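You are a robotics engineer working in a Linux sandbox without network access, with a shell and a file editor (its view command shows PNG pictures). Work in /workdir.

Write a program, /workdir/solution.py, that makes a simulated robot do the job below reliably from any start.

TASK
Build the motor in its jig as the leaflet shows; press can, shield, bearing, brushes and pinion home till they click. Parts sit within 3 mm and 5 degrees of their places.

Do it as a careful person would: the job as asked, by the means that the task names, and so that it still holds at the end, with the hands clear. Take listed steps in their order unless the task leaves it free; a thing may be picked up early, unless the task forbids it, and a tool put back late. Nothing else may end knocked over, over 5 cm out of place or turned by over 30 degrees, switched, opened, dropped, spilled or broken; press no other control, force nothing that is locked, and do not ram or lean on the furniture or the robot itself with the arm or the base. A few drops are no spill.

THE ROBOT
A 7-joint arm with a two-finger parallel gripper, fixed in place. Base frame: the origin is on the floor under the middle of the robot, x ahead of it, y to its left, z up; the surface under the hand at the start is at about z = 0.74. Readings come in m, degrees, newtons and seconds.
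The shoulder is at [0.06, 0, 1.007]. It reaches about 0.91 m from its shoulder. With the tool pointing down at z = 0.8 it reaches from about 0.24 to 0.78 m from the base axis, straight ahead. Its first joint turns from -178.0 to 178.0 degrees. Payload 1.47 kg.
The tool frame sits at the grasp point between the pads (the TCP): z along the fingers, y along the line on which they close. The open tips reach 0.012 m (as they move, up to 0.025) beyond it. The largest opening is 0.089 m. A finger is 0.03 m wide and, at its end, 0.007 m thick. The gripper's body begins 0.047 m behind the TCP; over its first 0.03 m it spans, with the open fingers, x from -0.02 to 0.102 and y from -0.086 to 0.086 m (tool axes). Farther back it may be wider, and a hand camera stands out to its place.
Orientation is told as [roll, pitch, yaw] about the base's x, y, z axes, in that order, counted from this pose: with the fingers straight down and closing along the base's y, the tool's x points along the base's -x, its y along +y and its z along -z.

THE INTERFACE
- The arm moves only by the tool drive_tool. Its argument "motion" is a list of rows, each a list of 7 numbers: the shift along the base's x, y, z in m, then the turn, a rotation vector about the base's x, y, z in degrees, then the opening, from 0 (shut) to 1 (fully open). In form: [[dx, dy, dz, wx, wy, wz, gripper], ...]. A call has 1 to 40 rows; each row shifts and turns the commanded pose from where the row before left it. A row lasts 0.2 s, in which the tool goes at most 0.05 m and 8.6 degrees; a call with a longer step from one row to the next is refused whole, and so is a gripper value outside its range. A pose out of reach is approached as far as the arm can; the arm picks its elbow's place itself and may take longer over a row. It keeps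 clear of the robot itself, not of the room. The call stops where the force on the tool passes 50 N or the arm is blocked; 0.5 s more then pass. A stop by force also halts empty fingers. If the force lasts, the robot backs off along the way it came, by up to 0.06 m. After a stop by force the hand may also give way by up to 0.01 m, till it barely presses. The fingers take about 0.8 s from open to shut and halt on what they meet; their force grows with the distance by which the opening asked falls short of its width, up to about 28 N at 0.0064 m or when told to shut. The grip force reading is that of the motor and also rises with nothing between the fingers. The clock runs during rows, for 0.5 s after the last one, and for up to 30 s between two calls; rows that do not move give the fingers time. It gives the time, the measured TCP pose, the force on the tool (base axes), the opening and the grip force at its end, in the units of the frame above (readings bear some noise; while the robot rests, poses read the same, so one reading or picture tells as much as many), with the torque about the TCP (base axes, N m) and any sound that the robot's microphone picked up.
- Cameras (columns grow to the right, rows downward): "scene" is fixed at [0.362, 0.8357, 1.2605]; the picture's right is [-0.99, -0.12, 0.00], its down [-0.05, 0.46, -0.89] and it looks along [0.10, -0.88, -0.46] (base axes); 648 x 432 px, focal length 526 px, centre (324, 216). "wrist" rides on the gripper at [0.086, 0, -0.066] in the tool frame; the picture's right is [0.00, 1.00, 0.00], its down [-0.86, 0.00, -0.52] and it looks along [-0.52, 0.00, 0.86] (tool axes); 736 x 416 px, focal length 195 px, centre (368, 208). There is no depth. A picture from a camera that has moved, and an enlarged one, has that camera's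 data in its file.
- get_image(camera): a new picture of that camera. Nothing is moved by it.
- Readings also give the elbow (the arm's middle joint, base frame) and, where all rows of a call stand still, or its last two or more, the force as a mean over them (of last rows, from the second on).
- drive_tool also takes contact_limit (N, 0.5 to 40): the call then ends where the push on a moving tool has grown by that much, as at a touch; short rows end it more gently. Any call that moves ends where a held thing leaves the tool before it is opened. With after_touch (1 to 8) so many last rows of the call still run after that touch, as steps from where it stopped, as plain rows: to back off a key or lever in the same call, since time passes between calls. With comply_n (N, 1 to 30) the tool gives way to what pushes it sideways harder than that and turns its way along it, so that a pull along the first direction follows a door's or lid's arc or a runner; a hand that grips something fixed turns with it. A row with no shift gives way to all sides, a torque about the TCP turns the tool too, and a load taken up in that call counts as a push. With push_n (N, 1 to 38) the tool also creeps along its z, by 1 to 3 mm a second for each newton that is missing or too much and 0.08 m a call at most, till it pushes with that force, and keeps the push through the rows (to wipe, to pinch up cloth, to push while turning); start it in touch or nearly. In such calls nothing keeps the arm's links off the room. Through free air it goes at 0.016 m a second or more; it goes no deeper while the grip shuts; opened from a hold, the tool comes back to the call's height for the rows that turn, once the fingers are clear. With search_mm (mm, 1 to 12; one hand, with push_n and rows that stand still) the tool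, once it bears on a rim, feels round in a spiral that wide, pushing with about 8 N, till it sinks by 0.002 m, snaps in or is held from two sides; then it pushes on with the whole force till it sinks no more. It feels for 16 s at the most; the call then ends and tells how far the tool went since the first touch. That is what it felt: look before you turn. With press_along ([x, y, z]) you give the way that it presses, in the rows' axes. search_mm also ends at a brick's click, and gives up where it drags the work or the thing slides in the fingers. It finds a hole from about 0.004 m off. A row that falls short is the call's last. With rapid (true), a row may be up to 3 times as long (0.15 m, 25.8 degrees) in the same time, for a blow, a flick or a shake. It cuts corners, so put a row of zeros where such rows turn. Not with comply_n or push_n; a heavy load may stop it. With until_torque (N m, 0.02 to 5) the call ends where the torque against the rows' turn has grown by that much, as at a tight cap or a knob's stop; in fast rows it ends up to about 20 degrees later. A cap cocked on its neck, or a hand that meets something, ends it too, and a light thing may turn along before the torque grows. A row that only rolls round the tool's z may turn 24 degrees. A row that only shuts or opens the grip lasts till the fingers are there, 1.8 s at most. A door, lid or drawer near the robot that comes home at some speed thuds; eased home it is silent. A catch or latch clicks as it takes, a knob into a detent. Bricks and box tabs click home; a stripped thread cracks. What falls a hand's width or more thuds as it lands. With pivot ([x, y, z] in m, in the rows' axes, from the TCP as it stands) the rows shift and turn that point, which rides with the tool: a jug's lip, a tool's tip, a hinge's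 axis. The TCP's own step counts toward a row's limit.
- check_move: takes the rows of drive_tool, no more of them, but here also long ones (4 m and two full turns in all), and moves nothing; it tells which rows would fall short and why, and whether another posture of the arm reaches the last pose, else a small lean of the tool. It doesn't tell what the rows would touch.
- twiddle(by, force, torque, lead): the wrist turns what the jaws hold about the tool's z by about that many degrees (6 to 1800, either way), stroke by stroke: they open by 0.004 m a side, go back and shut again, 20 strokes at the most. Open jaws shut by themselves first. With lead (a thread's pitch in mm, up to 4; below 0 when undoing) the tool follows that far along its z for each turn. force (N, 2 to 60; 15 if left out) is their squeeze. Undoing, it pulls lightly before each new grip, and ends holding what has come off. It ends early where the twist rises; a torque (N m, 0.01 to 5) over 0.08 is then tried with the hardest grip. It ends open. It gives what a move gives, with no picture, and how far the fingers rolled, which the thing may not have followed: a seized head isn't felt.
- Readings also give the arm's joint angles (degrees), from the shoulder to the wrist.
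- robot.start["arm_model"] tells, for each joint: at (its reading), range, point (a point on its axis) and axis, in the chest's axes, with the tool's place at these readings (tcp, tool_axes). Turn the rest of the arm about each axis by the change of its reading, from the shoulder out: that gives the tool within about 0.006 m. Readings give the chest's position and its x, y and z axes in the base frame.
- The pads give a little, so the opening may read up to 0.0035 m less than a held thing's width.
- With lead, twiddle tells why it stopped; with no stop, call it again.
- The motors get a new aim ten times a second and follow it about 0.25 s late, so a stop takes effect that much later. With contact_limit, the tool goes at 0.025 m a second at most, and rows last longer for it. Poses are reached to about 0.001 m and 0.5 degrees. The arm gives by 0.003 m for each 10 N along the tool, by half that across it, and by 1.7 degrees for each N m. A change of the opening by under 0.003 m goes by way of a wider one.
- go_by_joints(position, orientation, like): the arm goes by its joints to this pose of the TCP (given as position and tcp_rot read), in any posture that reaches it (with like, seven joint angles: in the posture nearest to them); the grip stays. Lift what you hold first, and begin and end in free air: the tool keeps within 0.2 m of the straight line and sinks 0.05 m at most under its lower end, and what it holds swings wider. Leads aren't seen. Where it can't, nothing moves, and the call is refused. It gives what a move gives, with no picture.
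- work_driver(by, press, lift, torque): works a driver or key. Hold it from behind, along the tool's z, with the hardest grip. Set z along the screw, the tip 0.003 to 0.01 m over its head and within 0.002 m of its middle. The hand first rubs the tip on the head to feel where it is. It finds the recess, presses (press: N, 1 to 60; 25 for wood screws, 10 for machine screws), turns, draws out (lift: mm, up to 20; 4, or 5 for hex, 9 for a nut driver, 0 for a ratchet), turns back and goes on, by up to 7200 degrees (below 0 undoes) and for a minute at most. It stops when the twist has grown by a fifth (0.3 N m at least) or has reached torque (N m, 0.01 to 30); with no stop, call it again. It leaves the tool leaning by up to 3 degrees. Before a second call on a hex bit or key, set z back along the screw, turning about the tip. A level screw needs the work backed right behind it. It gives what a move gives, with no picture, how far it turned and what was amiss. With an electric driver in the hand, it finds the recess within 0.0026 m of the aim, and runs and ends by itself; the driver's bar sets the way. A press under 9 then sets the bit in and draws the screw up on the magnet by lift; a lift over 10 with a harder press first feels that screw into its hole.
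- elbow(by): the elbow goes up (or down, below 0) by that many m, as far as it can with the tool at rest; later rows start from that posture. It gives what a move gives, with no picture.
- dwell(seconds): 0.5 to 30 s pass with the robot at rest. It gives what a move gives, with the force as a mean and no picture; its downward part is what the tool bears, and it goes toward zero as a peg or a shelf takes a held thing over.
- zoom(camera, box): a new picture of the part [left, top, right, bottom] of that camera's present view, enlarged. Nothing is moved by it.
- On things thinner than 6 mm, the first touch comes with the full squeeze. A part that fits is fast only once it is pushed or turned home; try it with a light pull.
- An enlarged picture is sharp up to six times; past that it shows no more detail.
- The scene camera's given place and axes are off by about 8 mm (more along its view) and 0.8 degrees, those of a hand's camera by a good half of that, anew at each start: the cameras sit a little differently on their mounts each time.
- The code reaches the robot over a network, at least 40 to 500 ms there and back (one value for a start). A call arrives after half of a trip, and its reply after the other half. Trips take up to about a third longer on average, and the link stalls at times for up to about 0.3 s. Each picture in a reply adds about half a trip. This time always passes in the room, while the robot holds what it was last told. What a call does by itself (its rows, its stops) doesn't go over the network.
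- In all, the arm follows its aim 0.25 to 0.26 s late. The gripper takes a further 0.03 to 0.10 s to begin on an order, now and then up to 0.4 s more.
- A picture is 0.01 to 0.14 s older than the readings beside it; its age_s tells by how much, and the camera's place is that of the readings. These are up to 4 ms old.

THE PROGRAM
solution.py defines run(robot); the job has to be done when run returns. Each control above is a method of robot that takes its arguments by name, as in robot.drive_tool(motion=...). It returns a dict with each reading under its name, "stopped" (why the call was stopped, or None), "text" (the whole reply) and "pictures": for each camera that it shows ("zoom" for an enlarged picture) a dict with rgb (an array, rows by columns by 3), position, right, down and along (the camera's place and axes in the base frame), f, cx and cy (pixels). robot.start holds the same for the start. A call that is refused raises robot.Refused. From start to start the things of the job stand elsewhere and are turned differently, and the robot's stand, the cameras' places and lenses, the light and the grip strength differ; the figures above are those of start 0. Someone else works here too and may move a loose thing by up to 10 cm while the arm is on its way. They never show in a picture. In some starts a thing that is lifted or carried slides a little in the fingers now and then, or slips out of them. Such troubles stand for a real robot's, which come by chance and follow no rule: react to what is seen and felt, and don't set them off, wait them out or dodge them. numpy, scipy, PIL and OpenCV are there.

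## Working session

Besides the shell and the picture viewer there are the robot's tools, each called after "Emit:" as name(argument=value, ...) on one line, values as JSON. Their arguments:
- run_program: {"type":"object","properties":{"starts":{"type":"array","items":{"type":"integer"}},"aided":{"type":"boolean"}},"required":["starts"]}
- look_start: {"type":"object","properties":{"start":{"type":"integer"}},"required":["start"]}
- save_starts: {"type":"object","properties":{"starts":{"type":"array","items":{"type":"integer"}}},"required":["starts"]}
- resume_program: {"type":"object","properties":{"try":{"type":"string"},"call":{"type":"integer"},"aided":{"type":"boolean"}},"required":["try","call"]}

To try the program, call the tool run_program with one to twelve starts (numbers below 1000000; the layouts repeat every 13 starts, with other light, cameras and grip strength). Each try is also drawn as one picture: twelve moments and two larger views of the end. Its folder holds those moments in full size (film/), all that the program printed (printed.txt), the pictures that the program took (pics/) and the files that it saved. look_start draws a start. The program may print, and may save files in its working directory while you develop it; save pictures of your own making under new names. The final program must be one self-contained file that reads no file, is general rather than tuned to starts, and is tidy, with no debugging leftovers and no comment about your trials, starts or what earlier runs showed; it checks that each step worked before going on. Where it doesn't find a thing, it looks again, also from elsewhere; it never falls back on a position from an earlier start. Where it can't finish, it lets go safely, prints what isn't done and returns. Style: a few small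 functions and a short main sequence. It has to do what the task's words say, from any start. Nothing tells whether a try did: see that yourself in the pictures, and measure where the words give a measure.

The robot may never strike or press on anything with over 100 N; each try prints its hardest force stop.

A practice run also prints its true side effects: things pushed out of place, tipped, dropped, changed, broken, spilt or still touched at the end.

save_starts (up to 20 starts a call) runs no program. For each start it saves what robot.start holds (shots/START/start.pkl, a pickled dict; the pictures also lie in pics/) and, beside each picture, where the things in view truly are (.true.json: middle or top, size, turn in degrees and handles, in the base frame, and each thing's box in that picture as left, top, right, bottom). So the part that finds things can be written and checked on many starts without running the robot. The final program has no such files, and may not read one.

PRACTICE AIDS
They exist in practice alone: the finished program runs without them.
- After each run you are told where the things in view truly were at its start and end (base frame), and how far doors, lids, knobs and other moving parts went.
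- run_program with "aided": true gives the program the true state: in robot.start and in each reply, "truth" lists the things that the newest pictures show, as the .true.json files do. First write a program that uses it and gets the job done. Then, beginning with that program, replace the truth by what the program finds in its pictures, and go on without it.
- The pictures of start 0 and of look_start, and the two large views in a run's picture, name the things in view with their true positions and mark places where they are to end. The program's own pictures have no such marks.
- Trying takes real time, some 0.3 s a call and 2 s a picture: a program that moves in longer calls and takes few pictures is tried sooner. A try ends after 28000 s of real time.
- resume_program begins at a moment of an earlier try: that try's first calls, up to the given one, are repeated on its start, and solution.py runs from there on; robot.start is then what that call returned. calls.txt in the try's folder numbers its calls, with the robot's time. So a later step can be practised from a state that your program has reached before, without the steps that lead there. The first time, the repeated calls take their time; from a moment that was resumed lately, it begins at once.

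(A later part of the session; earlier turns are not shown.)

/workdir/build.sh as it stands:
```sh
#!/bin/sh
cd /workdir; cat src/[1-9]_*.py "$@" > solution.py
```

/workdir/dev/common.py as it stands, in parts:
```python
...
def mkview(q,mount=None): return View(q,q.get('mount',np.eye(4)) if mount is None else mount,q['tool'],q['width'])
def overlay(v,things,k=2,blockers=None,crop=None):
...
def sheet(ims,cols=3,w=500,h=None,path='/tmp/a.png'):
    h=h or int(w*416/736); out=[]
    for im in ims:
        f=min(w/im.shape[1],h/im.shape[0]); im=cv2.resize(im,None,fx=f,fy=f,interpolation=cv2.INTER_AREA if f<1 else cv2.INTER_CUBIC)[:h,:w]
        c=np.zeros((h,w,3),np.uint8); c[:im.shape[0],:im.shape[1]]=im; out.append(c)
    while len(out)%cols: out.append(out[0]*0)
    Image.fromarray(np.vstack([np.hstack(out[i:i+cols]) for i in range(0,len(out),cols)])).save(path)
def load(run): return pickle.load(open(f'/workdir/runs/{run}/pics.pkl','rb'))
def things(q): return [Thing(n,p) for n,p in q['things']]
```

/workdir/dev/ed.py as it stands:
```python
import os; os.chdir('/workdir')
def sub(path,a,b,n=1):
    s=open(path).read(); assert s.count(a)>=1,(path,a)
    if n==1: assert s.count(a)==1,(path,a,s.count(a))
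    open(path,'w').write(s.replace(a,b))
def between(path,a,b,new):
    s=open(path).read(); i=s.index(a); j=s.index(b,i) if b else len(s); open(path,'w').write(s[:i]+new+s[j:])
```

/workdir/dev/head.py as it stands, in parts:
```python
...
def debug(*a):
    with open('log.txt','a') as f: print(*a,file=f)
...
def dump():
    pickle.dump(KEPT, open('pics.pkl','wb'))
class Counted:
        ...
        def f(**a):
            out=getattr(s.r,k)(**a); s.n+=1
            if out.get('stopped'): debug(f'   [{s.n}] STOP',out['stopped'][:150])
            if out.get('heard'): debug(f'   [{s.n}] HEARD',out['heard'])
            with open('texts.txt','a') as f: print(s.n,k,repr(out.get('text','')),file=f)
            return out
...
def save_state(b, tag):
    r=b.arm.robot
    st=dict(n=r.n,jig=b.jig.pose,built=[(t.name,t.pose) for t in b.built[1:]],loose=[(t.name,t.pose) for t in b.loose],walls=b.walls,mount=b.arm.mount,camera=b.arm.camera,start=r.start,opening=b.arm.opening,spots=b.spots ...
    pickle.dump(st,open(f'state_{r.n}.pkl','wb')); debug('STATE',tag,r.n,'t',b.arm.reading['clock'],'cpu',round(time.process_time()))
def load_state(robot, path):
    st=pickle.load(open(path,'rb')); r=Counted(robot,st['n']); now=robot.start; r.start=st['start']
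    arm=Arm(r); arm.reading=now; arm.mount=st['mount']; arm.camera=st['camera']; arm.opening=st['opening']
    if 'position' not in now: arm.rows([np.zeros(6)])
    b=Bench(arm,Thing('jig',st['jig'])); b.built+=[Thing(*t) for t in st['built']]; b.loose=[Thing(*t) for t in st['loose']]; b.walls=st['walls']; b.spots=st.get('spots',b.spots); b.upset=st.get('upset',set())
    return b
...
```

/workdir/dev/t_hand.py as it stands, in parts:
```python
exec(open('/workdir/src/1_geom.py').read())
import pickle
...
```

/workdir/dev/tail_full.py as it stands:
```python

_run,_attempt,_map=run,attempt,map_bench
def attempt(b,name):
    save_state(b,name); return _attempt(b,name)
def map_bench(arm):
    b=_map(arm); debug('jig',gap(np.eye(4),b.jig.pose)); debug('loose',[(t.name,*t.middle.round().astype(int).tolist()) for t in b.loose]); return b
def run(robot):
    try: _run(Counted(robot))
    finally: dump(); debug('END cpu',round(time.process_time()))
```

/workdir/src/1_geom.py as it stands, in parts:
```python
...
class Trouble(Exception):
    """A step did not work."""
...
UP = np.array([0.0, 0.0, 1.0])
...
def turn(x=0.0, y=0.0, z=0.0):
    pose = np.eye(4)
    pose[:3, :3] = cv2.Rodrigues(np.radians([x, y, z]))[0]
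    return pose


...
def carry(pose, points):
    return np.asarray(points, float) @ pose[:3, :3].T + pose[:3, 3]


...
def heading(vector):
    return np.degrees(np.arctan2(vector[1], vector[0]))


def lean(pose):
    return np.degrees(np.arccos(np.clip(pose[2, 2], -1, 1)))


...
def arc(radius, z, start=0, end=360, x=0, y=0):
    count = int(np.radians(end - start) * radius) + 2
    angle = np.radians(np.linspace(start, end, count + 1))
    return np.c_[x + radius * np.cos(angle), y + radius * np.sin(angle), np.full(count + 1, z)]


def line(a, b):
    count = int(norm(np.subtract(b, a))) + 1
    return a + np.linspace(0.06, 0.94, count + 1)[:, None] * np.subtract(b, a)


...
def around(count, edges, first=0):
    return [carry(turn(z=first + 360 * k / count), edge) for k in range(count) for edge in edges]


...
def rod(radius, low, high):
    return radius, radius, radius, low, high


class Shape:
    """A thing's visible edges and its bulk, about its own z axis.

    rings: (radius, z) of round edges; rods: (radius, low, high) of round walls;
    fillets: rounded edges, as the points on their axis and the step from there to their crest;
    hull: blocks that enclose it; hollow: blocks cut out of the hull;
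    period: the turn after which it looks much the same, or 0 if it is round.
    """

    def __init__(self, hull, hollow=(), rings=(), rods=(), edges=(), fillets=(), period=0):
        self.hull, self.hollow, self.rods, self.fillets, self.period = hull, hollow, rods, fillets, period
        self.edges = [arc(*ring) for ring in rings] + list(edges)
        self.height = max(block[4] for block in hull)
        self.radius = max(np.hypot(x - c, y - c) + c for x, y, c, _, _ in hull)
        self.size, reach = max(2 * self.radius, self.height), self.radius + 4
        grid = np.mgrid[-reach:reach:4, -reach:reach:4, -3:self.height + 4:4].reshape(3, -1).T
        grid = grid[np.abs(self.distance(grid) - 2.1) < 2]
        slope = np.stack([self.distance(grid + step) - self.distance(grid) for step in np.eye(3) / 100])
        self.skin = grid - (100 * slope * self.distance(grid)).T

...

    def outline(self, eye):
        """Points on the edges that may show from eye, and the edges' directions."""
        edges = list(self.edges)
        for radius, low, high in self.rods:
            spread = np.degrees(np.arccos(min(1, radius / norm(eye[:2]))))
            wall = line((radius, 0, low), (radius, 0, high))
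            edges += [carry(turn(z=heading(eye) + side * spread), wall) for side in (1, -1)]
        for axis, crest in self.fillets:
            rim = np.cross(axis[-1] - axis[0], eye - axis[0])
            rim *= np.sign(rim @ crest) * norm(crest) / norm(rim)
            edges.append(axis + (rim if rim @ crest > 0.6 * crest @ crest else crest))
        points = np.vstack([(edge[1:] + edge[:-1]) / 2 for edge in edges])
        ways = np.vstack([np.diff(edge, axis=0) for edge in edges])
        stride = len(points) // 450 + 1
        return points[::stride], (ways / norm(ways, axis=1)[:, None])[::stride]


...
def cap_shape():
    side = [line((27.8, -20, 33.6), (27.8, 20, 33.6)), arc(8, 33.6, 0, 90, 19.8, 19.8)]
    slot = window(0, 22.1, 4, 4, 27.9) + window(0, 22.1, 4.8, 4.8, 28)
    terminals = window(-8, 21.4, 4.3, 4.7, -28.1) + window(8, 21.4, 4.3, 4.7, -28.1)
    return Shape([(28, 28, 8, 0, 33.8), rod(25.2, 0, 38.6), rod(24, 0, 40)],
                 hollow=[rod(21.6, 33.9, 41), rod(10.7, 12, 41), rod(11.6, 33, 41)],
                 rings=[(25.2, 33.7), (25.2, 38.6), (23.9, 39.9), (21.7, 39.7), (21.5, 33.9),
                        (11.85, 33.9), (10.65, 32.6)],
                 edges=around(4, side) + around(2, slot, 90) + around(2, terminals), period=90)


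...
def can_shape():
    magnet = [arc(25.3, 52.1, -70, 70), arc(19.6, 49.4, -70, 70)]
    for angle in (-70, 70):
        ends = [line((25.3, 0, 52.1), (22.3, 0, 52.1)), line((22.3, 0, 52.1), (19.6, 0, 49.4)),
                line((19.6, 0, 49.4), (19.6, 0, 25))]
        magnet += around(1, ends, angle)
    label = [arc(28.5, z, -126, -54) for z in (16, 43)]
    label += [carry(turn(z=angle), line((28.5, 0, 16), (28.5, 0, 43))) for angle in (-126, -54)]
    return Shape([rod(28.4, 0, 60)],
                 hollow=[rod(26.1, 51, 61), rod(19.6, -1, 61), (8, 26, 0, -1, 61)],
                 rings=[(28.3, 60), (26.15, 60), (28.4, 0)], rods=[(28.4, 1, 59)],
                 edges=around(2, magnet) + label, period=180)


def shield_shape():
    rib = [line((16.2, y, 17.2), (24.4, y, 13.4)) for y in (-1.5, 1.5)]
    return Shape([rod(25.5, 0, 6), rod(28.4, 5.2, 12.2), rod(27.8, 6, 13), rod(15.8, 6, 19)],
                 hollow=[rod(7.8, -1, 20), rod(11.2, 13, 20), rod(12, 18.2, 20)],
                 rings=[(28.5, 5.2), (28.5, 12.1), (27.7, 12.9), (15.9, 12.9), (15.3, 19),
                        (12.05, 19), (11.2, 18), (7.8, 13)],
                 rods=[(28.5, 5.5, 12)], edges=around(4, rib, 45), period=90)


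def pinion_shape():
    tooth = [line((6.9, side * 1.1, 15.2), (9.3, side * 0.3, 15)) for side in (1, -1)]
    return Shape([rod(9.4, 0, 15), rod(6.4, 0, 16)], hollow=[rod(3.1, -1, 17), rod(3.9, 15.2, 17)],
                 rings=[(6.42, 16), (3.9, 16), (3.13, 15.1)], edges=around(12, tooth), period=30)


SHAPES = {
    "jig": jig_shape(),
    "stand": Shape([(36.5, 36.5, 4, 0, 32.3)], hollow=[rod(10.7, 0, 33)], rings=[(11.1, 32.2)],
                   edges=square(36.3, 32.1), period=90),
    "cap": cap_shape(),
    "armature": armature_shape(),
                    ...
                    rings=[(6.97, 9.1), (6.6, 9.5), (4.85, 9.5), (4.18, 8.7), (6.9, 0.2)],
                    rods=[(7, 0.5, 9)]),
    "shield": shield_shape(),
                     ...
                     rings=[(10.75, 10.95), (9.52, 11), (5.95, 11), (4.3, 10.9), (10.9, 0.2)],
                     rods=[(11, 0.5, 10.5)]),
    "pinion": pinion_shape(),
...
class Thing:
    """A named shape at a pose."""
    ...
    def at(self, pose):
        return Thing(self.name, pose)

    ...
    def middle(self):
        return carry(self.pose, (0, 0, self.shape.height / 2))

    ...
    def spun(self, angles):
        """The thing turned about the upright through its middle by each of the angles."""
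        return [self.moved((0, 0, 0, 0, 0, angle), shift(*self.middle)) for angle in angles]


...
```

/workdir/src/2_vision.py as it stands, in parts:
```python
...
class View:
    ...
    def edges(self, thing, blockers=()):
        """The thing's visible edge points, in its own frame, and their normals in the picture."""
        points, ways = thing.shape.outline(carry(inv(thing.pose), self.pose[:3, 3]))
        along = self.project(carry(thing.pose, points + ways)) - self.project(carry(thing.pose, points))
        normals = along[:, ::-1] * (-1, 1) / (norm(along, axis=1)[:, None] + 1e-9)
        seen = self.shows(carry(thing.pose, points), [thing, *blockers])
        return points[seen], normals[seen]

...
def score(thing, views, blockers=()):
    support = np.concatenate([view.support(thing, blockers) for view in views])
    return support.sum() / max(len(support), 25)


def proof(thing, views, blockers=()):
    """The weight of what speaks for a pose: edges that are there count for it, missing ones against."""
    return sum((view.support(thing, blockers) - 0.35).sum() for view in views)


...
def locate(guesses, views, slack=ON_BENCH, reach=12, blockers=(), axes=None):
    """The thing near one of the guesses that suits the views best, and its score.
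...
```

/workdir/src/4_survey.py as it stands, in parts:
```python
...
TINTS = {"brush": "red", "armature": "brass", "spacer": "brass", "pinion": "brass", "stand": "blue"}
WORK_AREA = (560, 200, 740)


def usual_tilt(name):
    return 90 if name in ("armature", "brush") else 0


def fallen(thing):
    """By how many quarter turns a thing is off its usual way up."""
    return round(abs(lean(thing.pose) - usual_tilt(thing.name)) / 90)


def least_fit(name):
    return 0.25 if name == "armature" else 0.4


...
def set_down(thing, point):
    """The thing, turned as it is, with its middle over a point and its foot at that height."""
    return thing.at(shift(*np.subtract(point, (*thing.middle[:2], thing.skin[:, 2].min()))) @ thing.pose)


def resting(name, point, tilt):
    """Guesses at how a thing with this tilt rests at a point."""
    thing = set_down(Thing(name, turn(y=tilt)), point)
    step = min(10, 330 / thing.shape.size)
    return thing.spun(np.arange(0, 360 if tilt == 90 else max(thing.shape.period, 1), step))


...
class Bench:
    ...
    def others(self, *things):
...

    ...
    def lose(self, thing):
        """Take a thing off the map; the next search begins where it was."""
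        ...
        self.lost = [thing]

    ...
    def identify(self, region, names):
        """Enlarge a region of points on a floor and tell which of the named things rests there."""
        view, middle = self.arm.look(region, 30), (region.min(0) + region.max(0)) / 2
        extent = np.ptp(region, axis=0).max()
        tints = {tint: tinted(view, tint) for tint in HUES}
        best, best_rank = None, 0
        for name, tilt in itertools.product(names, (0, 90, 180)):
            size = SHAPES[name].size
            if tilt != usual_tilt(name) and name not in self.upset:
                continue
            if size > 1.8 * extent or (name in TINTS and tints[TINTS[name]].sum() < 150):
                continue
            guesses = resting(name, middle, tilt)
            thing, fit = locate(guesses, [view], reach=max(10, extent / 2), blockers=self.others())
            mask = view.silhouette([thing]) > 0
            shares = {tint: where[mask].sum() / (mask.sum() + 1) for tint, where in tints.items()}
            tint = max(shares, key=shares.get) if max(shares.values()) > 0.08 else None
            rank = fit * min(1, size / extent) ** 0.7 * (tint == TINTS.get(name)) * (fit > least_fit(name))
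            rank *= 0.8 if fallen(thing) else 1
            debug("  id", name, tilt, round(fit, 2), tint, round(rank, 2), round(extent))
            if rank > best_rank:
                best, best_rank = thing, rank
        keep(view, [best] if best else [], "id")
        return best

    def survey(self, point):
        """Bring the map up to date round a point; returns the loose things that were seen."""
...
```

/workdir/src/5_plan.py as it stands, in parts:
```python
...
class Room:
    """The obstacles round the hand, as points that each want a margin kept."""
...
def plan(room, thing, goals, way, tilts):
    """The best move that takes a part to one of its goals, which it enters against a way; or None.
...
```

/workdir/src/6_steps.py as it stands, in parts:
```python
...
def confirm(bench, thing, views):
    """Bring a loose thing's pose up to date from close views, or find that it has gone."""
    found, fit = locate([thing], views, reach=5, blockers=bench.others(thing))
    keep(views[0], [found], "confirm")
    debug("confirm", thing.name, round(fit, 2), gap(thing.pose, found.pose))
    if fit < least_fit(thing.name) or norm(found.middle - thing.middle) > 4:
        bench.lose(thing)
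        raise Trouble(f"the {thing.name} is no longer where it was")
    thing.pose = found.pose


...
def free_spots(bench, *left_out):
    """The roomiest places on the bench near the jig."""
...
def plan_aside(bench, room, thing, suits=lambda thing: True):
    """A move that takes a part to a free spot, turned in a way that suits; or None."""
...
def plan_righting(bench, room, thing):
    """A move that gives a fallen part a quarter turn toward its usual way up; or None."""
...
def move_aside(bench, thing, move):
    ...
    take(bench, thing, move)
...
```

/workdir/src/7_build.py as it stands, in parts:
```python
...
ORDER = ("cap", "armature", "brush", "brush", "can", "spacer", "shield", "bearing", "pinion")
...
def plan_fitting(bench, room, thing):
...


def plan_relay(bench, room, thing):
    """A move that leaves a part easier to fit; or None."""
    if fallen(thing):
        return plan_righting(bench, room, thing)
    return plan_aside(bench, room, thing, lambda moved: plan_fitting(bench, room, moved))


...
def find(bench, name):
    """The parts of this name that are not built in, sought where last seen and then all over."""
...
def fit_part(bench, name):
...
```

View /tmp/a.png

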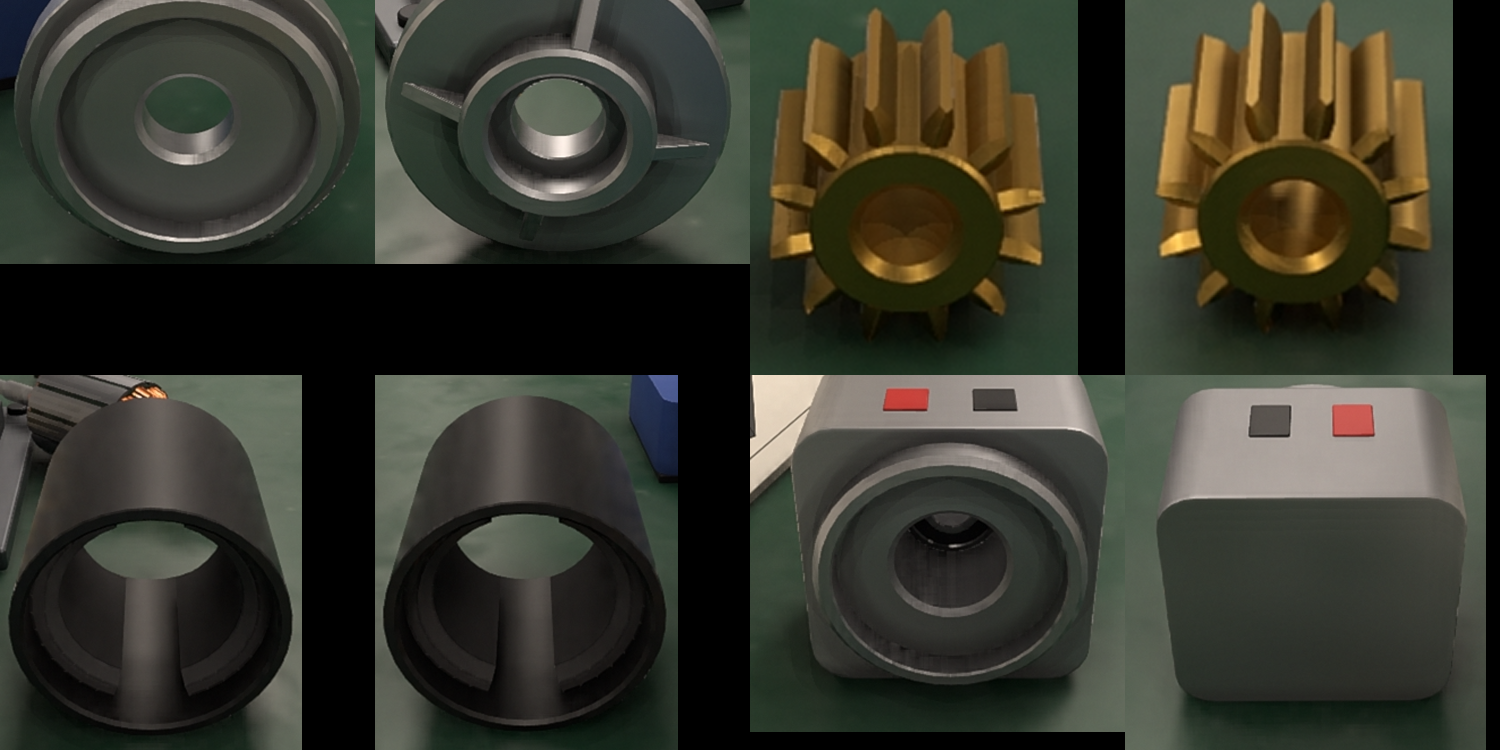

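```bash
cd /workdir; python3 - <<'EOF'
exec(open('/workdir/dev/ed.py').read())
p='src/1_geom.py'
sub(p,'''    hull: blocks that enclose it;''','''    under: edges that show once it has fallen over;
    hull: blocks that enclose it;''')
sub(p,'''rods=(), edges=(), fillets=(), period=0):
        self.hull, self.hollow, self.rods, self.fillets, self.period = hull, hollow, rods, fillets, period
        self.edges = [arc(*ring) for ring in rings] + list(edges)
''','''rods=(), edges=(), fillets=(), under=(), period=0):
        self.hull, self.hollow, self.rods, self.fillets, self.period = hull, hollow, rods, fillets, period
        self.edges, self.under = [arc(*ring) for ring in rings] + list(edges), list(under)
''')
sub(p,'''    def outline(self, eye):''','''    def outline(self, eye, upright):''')
sub(p,'''        edges = list(self.edges)
''','''        edges = self.edges + ([] if upright else self.under)
''')
sub(p,'''        stride = len(points) // 450 + 1
''','''        stride = sum(map(len, self.edges)) // 450 + 1
''')
sub(p,'''                 edges=around(4, side) + around(2, slot, 90) + around(2, terminals), period=90)''',
'''                 edges=around(4, side) + around(2, slot, 90) + around(2, terminals), period=90,
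                 fillets=(), under=around(4, [edge - (0, 0, 33.4) for edge in side] + flank))''')
sub(p,'''    terminals = window''','''    flank = [line((27.8, y, 0), (27.8, y, 33.6)) for y in ()]
    terminals = window''')
sub(p,'''                 fillets=(), under=around(4, [edge - (0, 0, 33.4) for edge in side] + flank))''','''                 under=around(4, [edge - (0, 0, 33.4) for edge in side]))''')
sub(p,'''    flank = [line((27.8, y, 0), (27.8, y, 33.6)) for y in ()]
''','')
sub(p,'''edges=around(2, magnet) + label, period=180)''','''edges=around(2, magnet) + label, under=[arc(26.15, 0)], period=180)''')
sub(p,'hollow=[rod(26.1, 51, 61), rod(19.6','hollow=[rod(26.1, 51, 61), rod(26.1, -1, 8), rod(19.6')
sub(p,'''                 hollow=[rod(7.8, -1, 20), rod(11.2''','''                 hollow=[rod(7.8, -1, 20), rod(21.6, -1, 5.2), rod(11.2''')
sub(p,'''edges=around(4, rib, 45), period=90)''','''edges=around(4, rib, 45), period=90,
                 under=[arc(*ring) for ring in ((25.2, 1.3), (23.9, 0), (21.7, 0.2), (7.8, 5.2))])''')
between(p,'def pinion_shape','SHAPES =','''def pinion_shape():
    tooth = [line((6.9, side * 1.1, 15.2), (9.3, side * 0.3, 15)) for side in (1, -1)]
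    flank = [line((9.3, 0, 1), (9.3, 0, 15))] + [edge * (1, 1, -1) + (0, 0, 16) for edge in tooth]
    return Shape([rod(9.4, 1, 15), rod(6.4, 0, 16)], hollow=[rod(3.1, -1, 17), rod(3.9, 15.2, 17)],
                 rings=[(6.42, 16), (3.9, 16), (3.13, 15.1)], edges=around(12, tooth), period=30,
                 under=around(12, flank) + [arc(6.42, 0), arc(3.9, 0)])


''')
sub(p,'''                    rods=[(7, 0.5, 9)]),''','''                    rods=[(7, 0.5, 9)], under=[arc(4.85, 0)]),''')
sub(p,'''                     rods=[(11, 0.5, 10.5)]),''','''                     rods=[(11, 0.5, 10.5)], under=[arc(9.52, 0), arc(4.3, 0.1)]),''')
sub('src/2_vision.py','thing.shape.outline(carry(inv(thing.pose), self.pose[:3, 3]))','thing.shape.outline(carry(inv(thing.pose), self.pose[:3, 3]), lean(thing.pose) < 45)')
p='src/4_survey.py'
sub(p,'''WORK_AREA =''','''# The tilts at which a part may rest, the usual one first; some parts are alike at both ends.
RESTS = {"cap": (0, 90, 180), "armature": (90, 0), "brush": (90, 0), "can": (0, 90), "spacer": (0, 90),
         "shield": (0, 90, 180), "bearing": (0, 90), "pinion": (0, 90), "stand": (0,)}
WORK_AREA =''')
between(p,'def usual_tilt','def fallen','')
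sub(p,'usual_tilt(thing.name)','RESTS[thing.name][0]')
sub(p,'Thing(name, turn(y=tilt))','Thing(name, turn(y=tilt) @ turn(z=15 * (name == "pinion")))')
between(p,'        for name, tilt in itertools.product(names','            mask = view.sil','''        for name in names:
            size = SHAPES[name].size
            if size > 1.8 * extent or (name in TINTS and tints[TINTS[name]].sum() < 150):
                continue
            fits = [locate(resting(name, middle, tilt), [view], reach=max(10, extent / 2), blockers=self.others())
                    for tilt in RESTS[name][:None if name in self.upset else 1]]
            debug("  tilts", name, [(round(lean(t.pose)), round(f, 2), round(proof(t, [view], self.others()))) for t, f in fits])
            thing, fit = max(fits, key=lambda fit: proof(fit[0], [view], self.others()) + 3 * (fit is fits[0]))
''')
sub(p,'''            rank *= 0.8 if fallen(thing) else 1
''','')
sub(p,'debug("  id", name, tilt,','debug("  id", name, round(lean(thing.pose)),')
EOF
cat > dev/t12.py <<'EOF'
exec(open('/workdir/dev/common.py').read())
Q=[q for q in load('025_start13') if q['name']=='id']
T=[('shield',(575,235)),('pinion',(642,108)),('spacer',(389,294)),('pinion',(642,108)),('brush',(567,-70)),('pinion',(642,108)),('pinion',(642,108)),('brush',(567,-70)),('pinion',(642,108)),('cap',(705,183))]
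ims=[]
def test(q,n,p,lev=740):
    v=mkview(q)
    fits=[locate(resting(n,(p[0]+3,p[1]-3,lev),tilt),[v],reach=15) for tilt in RESTS[n]]
    print(n,[(round(lean(t.pose)),round(f,2),round(proof(t,[v])),(t.middle[:2]-p).round().tolist(),round(heading(t.pose[:,2]))) for t,f in fits])
    t=max(fits,key=lambda f:proof(f[0],[v]))[0]; ims.append(overlay(v,[t],3,crop=40))
for q,(n,p) in zip(Q,T): test(q,n,np.array(p))
for q in load('027_start13'): test(q,q['things'][0][0],things(q)[0].middle[:2])
sheet(ims,6,250,250)
EOF
python3 dev/t12.py
```

```text
shield [(0, np.float64(0.11), -69, [1.0, 2.0], 121), (90, np.float64(0.55), 46, [-4.0, 2.0], 67), (180, np.float64(0.11), -46, [2.0, 2.0], 160)]
pinion [(0, np.float64(0.12), -37, [-5.0, 2.0], -138), (90, np.float64(0.59), 76, [0.0, 0.0], -51)]
spacer [(0, np.float64(0.93), 108, [0.0, 0.0], -104), (90, np.float64(0.34), -1, [1.0, 2.0], -23)]
pinion [(0, np.float64(0.12), -38, [7.0, -12.0], -93), (90, np.float64(0.58), 63, [0.0, 0.0], 129)]
brush [(90, np.float64(0.2), -38, [-2.0, 8.0], 109), (0, np.float64(0.51), 35, [1.0, -0.0], 177)]
pinion [(0, np.float64(0.11), -38, [6.0, -13.0], -167), (90, np.float64(0.57), 60, [0.0, 0.0], 129)]
pinion [(0, np.float64(0.12), -37, [0.0, 4.0], 145), (90, np.float64(0.53), 47, [1.0, 0.0], -50)]
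brush [(90, np.float64(0.61), 45, [3.0, -8.0], -71), (0, np.float64(0.76), 86, [0.0, -0.0], 168)]
pinion [(0, np.float64(0.16), -30, [0.0, 3.0], -108), (90, np.float64(0.53), 45, [1.0, 0.0], -50)]
cap [(0, np.float64(0.19), -37, [1.0, 0.0], -143), (90, np.float64(0.63), 27, [8.0, 2.0], 104), (180, np.float64(0.46), 6, [3.0, -7.0], -35)]
shield [(0, np.float64(0.2), -40, [11.0, 20.0], 167), (90, np.float64(0.65), 70, [0.0, 1.0], 67), (180, np.float64(0.28), -17, [10.0, 19.0], 51)]
shield [(0, np.float64(0.19), -44, [-4.0, -12.0], 42), (90, np.float64(0.65), 89, [1.0, -0.0], 67), (180, np.float64(0.2), -36, [-7.0, -18.0], -38)]
pinion [(0, np.float64(0.0), -56, [-14.0, 20.0], 151), (90, np.float64(0.58), 54, [0.0, 1.0], -50)]
pinion [(0, np.float64(0.1), -41, [11.0, -15.0], -76), (90, np.float64(0.65), 69, [-0.0, 1.0], 130)]
can [(0, np.float64(0.12), -64, [6.0, 4.0], -44), (90, np.float64(0.66), 72, [0.0, 0.0], -93)]
can [(0, np.float64(0.11), -65, [-2.0, -5.0], 61), (90, np.float64(0.66), 71, [-0.0, 0.0], 88)]
cap [(0, np.float64(0.28), -16, [-7.0, 24.0], 74), (90, np.float64(0.69), 93, [-0.0, -0.0], 105), (180, np.float64(0.26), -10, [-2.0, 1.0], 32)]
cap [(0, np.float64(0.15), -49, [-4.0, 16.0], 83), (90, np.float64(0.69), 33, [-1.0, 0.0], 105), (180, np.float64(0.28), -8, [-6.0, 3.0], 36)]
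```

View /tmp/a.png

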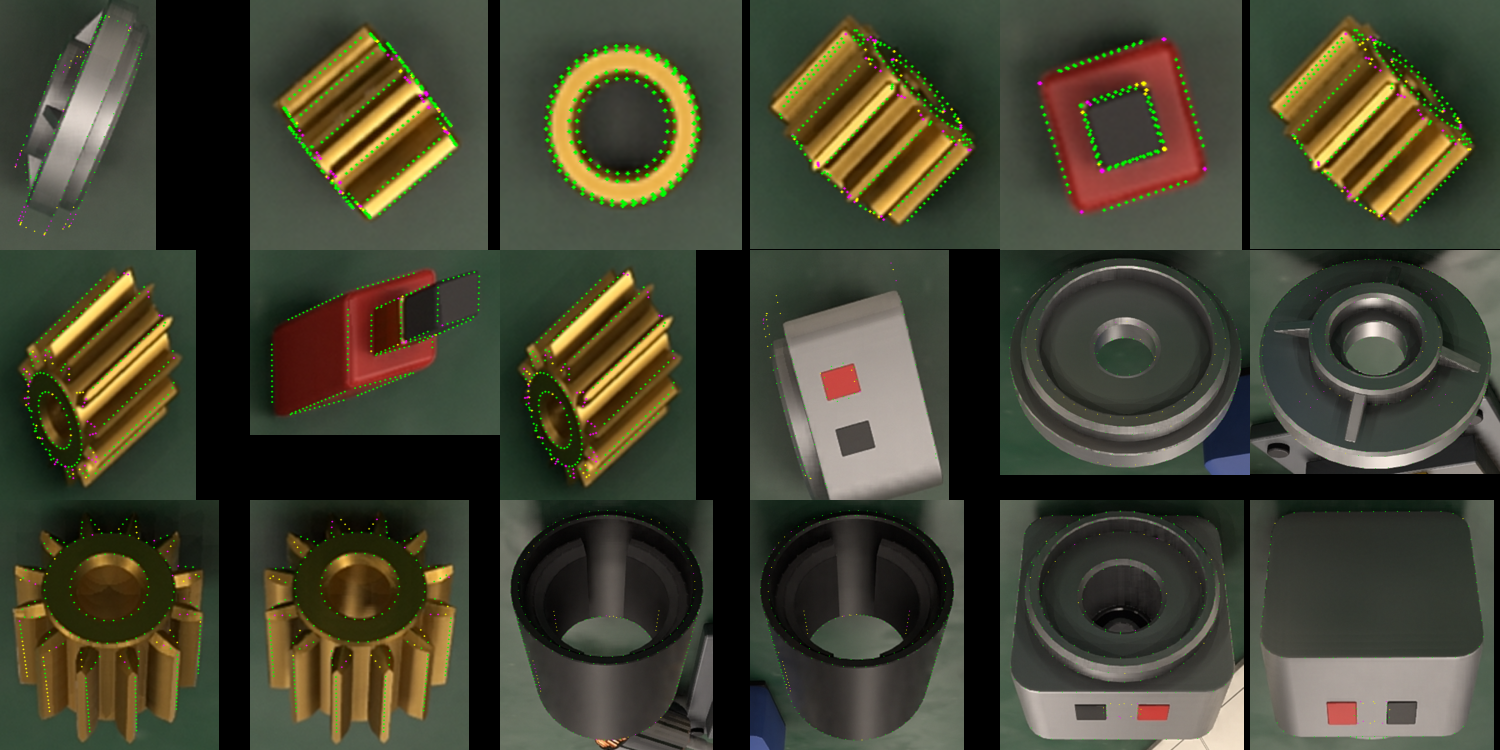

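```bash
cd /workdir; cat > dev/t13.py <<'EOF'
exec(open('/workdir/dev/common.py').read())
out=[]
for d in sorted(glob.glob('/workdir/runs/026_*')):
    for q in load(d.split('/')[-1]):
        if q['things'] and q['things'][0][0]=='cap' and q['name'] in('id','confirm','sight'): out.append((q['name'],score(things(q)[0],[mkview(q)])))
for n in ('id','confirm','sight'): print(n,np.array([s for m,s in out if m==n]))
EOF
python3 dev/t13.py; python3 - <<'EOF'
exec(open('/workdir/dev/ed.py').read())
p='src/1_geom.py'
sub(p,'''    terminals = window''','''    corner = line((19.8, 19.8, 0), (19.8, 19.8, 33.6))
    terminals = window''')
sub(p,'''                 under=around(4, [edge - (0, 0, 33.4)''','''                 fillets=list(zip(around(4, [corner]), around(4, [(5.7, 5.7, 0)]))),
                 under=around(4, [edge - (0, 0, 33.4)''')
p='src/6_steps.py'
sub(p,'''    if fit < least_fit(thing.name) or norm(found.middle - thing.middle) > 4:
        bench.lose(thing)
        raise Trouble(f"the {thing.name} is no longer where it was")
    thing.pose = found.pose
''','''    moved, thing.pose = norm(found.middle - thing.middle), found.pose
    if fit < least_fit(thing.name) + 0.15 * (moved > 4):
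        bench.lose(thing)
    if moved > 4 or thing not in bench.loose:
        raise Trouble(f"the {thing.name} is no longer where it was")
''')
EOF
python3 dev/t13.py; python3 dev/t12.py | grep cap
cat > dev/tail_x.py <<'EOF'

_attempt=attempt
def attempt(b,name):
    save_state(b,name); return _attempt(b,name)
def run(robot):
    b=load_state(robot,'/workdir/runs/025_start13/state_185.pkl')
    try:
        b.loose=[t for t in b.loose if not fallen(t)]
        for s in b.spots[:4]: b.survey(s)
        debug('loose',[(t.name,*t.middle.round().astype(int).tolist(),round(lean(t.pose))) for t in b.loose])
        for name in ORDER: fit_part(b,name)
    finally: dump()
EOF
./build.sh dev/head.py dev/tail_x.py
```

```text
id [0.82 0.78 0.85 0.77 0.85 0.83 0.89 0.84 0.75 0.79]
confirm [0.83 0.79 0.76 0.76 0.71 0.83 0.77 0.72 0.76 0.04 0.76 0.81 0.76 0.82 0.8  0.69 0.73 0.77 0.7  0.69]
sight [0.68 0.66 0.68 0.68 0.67 0.61 0.71 0.66]
id [0.79 0.74 0.83 0.75 0.85 0.83 0.89 0.84 0.72 0.79]
confirm [0.81 0.79 0.74 0.76 0.71 0.83 0.75 0.72 0.74 0.04 0.75 0.81 0.75 0.82 0.8  0.68 0.73 0.77 0.68 0.69]
sight [0.68 0.66 0.68 0.68 0.67 0.61 0.72 0.66]
cap [(0, np.float64(0.19), -37, [1.0, 0.0], -143), (90, np.float64(0.65), 34, [-0.0, 0.0], 105), (180, np.float64(0.46), 6, [3.0, -7.0], -35)]
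cap [(0, np.float64(0.26), -23, [-6.0, 24.0], -86), (90, np.float64(0.69), 94, [-0.0, -0.0], 105), (180, np.float64(0.35), 0, [-2.0, 1.0], 27)]
cap [(0, np.float64(0.17), -53, [5.0, -19.0], -70), (90, np.float64(0.67), 36, [-1.0, 0.0], 105), (180, np.float64(0.3), -5, [-2.0, 3.0], 51)]
```

Emit:
resume_program(try="025_start13", call=185)

```text
start 13: the program crashed; ended at 929 s after 263 calls; force stops 0; side effects: none; picture: runs/028_start13/film.png
truly, at the start (base frame, m): brush end cap middle [0.704, 0.183, 0.76], turned 150.0 degrees; wound armature middle [0.467, 0.084, 0.759], turned 46.0 degrees; brass spacer middle [0.382, 0.28, 0.745], turned -165.0 degrees; motor can middle [0.449, 0.202, 0.77], turned 42.0 degrees; front shield middle [0.574, 0.235, 0.749], turned -38.0 degrees; front bearing middle [0.683, -0.131, 0.745], turned 128.0 degrees; brush cartridge middle [0.568, -0.07, 0.747], turned -30.0 degrees; brush cartridge middle [0.491, -0.025, 0.747], turned -23.0 degrees; motor pinion middle [0.642, 0.107, 0.748], turned 71.0 degrees; armature stand middle [0.54, 0.335, 0.756], turned -90.0 degrees
truly, at the end (base frame, m): brush end cap middle [0.54, 0.1, 0.78], turned -90.0 degrees; wound armature middle [0.54, 0.1, 0.827], turned -112.0 degrees; brass spacer middle [0.54, 0.1, 0.857], turned 136.0 degrees; motor can middle [0.54, 0.1, 0.824], turned -90.0 degrees; front shield middle [0.575, 0.235, 0.769], turned -23.0 degrees; front bearing middle [0.683, -0.131, 0.745], turned 128.0 degrees; brush cartridge middle [0.54, 0.131, 0.783], turned 12.0 degrees; motor pinion middle [0.642, 0.108, 0.749], turned -141.0 degrees; armature stand middle [0.54, 0.335, 0.756], turned -90.0 degrees; leaflet middle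 [0.868, 0.114, 0.873], turned -92.0 degrees
there is no way to take the shield to its place
there is no way to take the shield to its place
there is no way to take the shield to its place
there is no way to take the shield to its place
there is no way to take the shield to its place
there is no way to take the shield to its place
there is no way to take the shield to its place
there is no way to take the shield to its place
there is no way to take the shield to its place
there is no way to take the shield to its place
Traceback (most recent call last):
  File "solution.py", line 1457, in run
    for name in ORDER: fit_part(b,name)
                       ~~~~~~~~^^^^^^^^
  File "solution.py", line 1384, in fit_part
    raise Trouble(f"the {name} could not be fitted")
<run_path>.Trouble: the shield could not be fitted
```

```bash
cd /workdir; python3 dev/summ.py 028 | cut -c1-900; grep "^loose" runs/028_start13/log.txt; grep -A14 "STATE shield" runs/028_start13/log.txt | head -24 | cut -c1-160
```

```text
028_start13 | cap@205 MOVE:cap t32 | cap@223 p0.1 | armature@250 MOVE:armature t15 | armature@271 t40 p-0.5 | brush@295 *snap p-0.1 | brush@319 MOVE:brush | brush@332 *snap p-0.7 | can@354 MOVE:can t58 | can@373 *snap p-0.1 | spacer@398 t15 p-0.4 | shield@417 !!there is no way to take the shield to its place [508, 236, 1046] | shield@421 !!there is no way to take the shield to its place [508, 236, 1046] | shield@424 !!there is no way to take the shield to its place [508, 236, 1046] | shield@427 !!there is no way to take the shield to its place [508, 236, 1046] | shield@430 !!there is no way to take the shield to its place [508, 236, 1046] | shield@433 !!there is no way to take the shield to its place [508, 236, 1046] | shield@436 !!there is no way to take the shield to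 its place [508, 236, 1046] | shield@439 !!there is no way to take the shield to its place [508, 236, 1046] | shield@442 

loose [('bearing', 683, -131, 746, 0), ('brush', 568, -70, 756, 0), ('pinion', 643, 108, 750, 90), ('cap', 705, 183, 768, 90), ('armature', 468, 85, 759, 90), ('spacer', 389, 294, 745, 0), ('can', 452, 202, 769, 90), ('stand', 540, 336, 756, 0), ('brush', 491, -25, 748, 90), ('shield', 577, 236, 769, 90)]
STATE shield 417 t 884.4 cpu 35
TROUBLE there is no way to take the shield to its place [ 508.   235.8 1046. ]
STATE shield 421 t 888.7 cpu 37
TROUBLE there is no way to take the shield to its place [ 508.   235.8 1046. ]
STATE shield 424 t 893.0 cpu 38
TROUBLE there is no way to take the shield to its place [ 508.   235.8 1046. ]
STATE shield 427 t 897.5 cpu 40
TROUBLE there is no way to take the shield to its place [ 508.   235.8 1046. ]
STATE shield 430 t 902.0 cpu 41
TROUBLE there is no way to take the shield to its place [ 508.   235.8 1046. ]
STATE shield 433 t 906.4 cpu 43
TROUBLE there is no way to take the shield to its place [ 508.   235.8 1046. ]
STATE shield 436 t 910.8 cpu 44
TROUBLE there is no way to take the shield to its place [ 508.   235.8 1046. ]
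STATE shield 439 t 915.1 cpu 46
TROUBLE there is no way to take the shield to its place [ 508.   235.8 1046. ]
STATE shield 442 t 919.6 cpu 47
TROUBLE there is no way to take the shield to its place [ 508.   235.8 1046. ]
STATE shield 445 t 924.1 cpu 49
TROUBLE there is no way to take the shield to its place [ 508.   235.8 1046. ]
```

```bash
cd /workdir; python3 - <<'EOF'
exec(open('/workdir/dev/ed.py').read())
p='src/7_build.py'
sub(p,'''    if fallen(thing):
        return plan_righting(bench, room, thing)
    return plan_aside(bench, room, thing, lambda moved: plan_fitting(bench, room, moved))
''','''    plan_next = plan_righting if fallen(thing) else plan_fitting
    return ((fallen(thing) and plan_righting(bench, room, thing))
            or plan_aside(bench, room, thing, lambda moved: plan_next(bench, room, moved)))
''')
EOF
cat > dev/tail_x.py <<'EOF'

_attempt=attempt
def attempt(b,name):
    save_state(b,name); return _attempt(b,name)
def tip(b,thing):
    def goals(hold):
        turned=[thing.at(thing.pose @ turn(*a*hold[1,:3])) for a in (90,-90)]
        return [one.pose for part in turned if fallen(part)>fallen(thing) for one in set_down(part,spot+drop*UP).spun(range(0,360,45))]
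    for spot,drop in itertools.product(free_spots(b,thing),(0,7,14)):
        if move:=plan(Room(b,thing),thing,goals,60*UP,(58,32)):
            return move_aside(b,thing,move)
    debug('no tip',thing.name)
def run(robot):
    b=load_state(robot,'/workdir/runs/028_start13/state_417.pkl')
    try:
        t=find(b,'shield')[0]
        move_aside(b,t,plan_aside(b,Room(b,t),t,lambda m: abs((heading(-m.pose[:,2])-heading(m.middle)+180)%360-180)<60))
        t=find(b,'shield')[0]; tip(b,t); b.lose(b.loose[-1])
        for name in ORDER[6:]: fit_part(b,name)
    finally: dump()
EOF
./build.sh dev/head.py dev/tail_x.py
```

```text
(no output)
```

Emit:
resume_program(try="028_start13", call=417)

```text
start 13: the program ran to its end; ended at 1279 s after 171 calls; force stops 0; side effects: none; picture: runs/029_start13/film.png
truly, at the start (base frame, m): brush end cap middle [0.704, 0.183, 0.76], turned 150.0 degrees; wound armature middle [0.467, 0.084, 0.759], turned 46.0 degrees; brass spacer middle [0.382, 0.28, 0.745], turned -165.0 degrees; motor can middle [0.449, 0.202, 0.77], turned 42.0 degrees; front shield middle [0.574, 0.235, 0.749], turned -38.0 degrees; front bearing middle [0.683, -0.131, 0.745], turned 128.0 degrees; brush cartridge middle [0.568, -0.07, 0.747], turned -30.0 degrees; brush cartridge middle [0.491, -0.025, 0.747], turned -23.0 degrees; motor pinion middle [0.642, 0.107, 0.748], turned 71.0 degrees; armature stand middle [0.54, 0.335, 0.756], turned -90.0 degrees
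truly, at the end (base frame, m): brush end cap middle [0.54, 0.1, 0.78], turned -90.0 degrees; wound armature middle [0.54, 0.1, 0.827], turned -112.0 degrees; motor can middle [0.54, 0.1, 0.824], turned -90.0 degrees; front shield middle [0.54, 0.1, 0.859], turned 0.0 degrees; front bearing middle [0.54, 0.1, 0.868], turned -127.0 degrees; brush cartridge middle [0.54, 0.131, 0.783], turned 8.0 degrees; brush cartridge middle [0.54, 0.07, 0.783], turned 0.0 degrees; motor pinion middle [0.54, 0.1, 0.886], turned 58.0 degrees; armature stand middle [0.54, 0.335, 0.756], turned -90.0 degrees; leaflet middle [0.868, 0.114, 0.873], turned -92.0 degrees
```

```bash
cd /workdir; python3 dev/summ.py 029 | cut -c1-900; grep "tilts shield\|tilts pinion\|move aside\|study" runs/029_start13/log.txt | sed 's/np.float64//g' | cut -c1-160; ./build.sh dev/head.py dev/tail_full.py
```

```text
029_start13 MOVE:shield MOVE:shield t58 | shield@451 MOVE:shield t58 | shield@467 MOVE:shield t58 | shield@486 *snap p-0.5 | bearing@511 *snap+pop p-0.1 | pinion@533 MOVE:pinion | pinion@550 MOVE:pinion t58 | pinion@566 *snap p-0.1

move aside shield [547.38 -94.07 768.7 ] 90 90
move aside shield [539.75 -99.73 773.3 ] 90 180
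  tilts shield [(0, (0.38), 8), (90, (0.17), -46), (180, (0.87), 103)]
move aside shield [ 549.19 -100.78  768.7 ] 180 90
move aside shield [539.75 -99.73 754.3 ] 90 0
study shield 39 28 19.7
move aside pinion [534.85 -93.41 749.62] 90 90
move aside pinion [539.75 -99.73 754.3 ] 90 0
```

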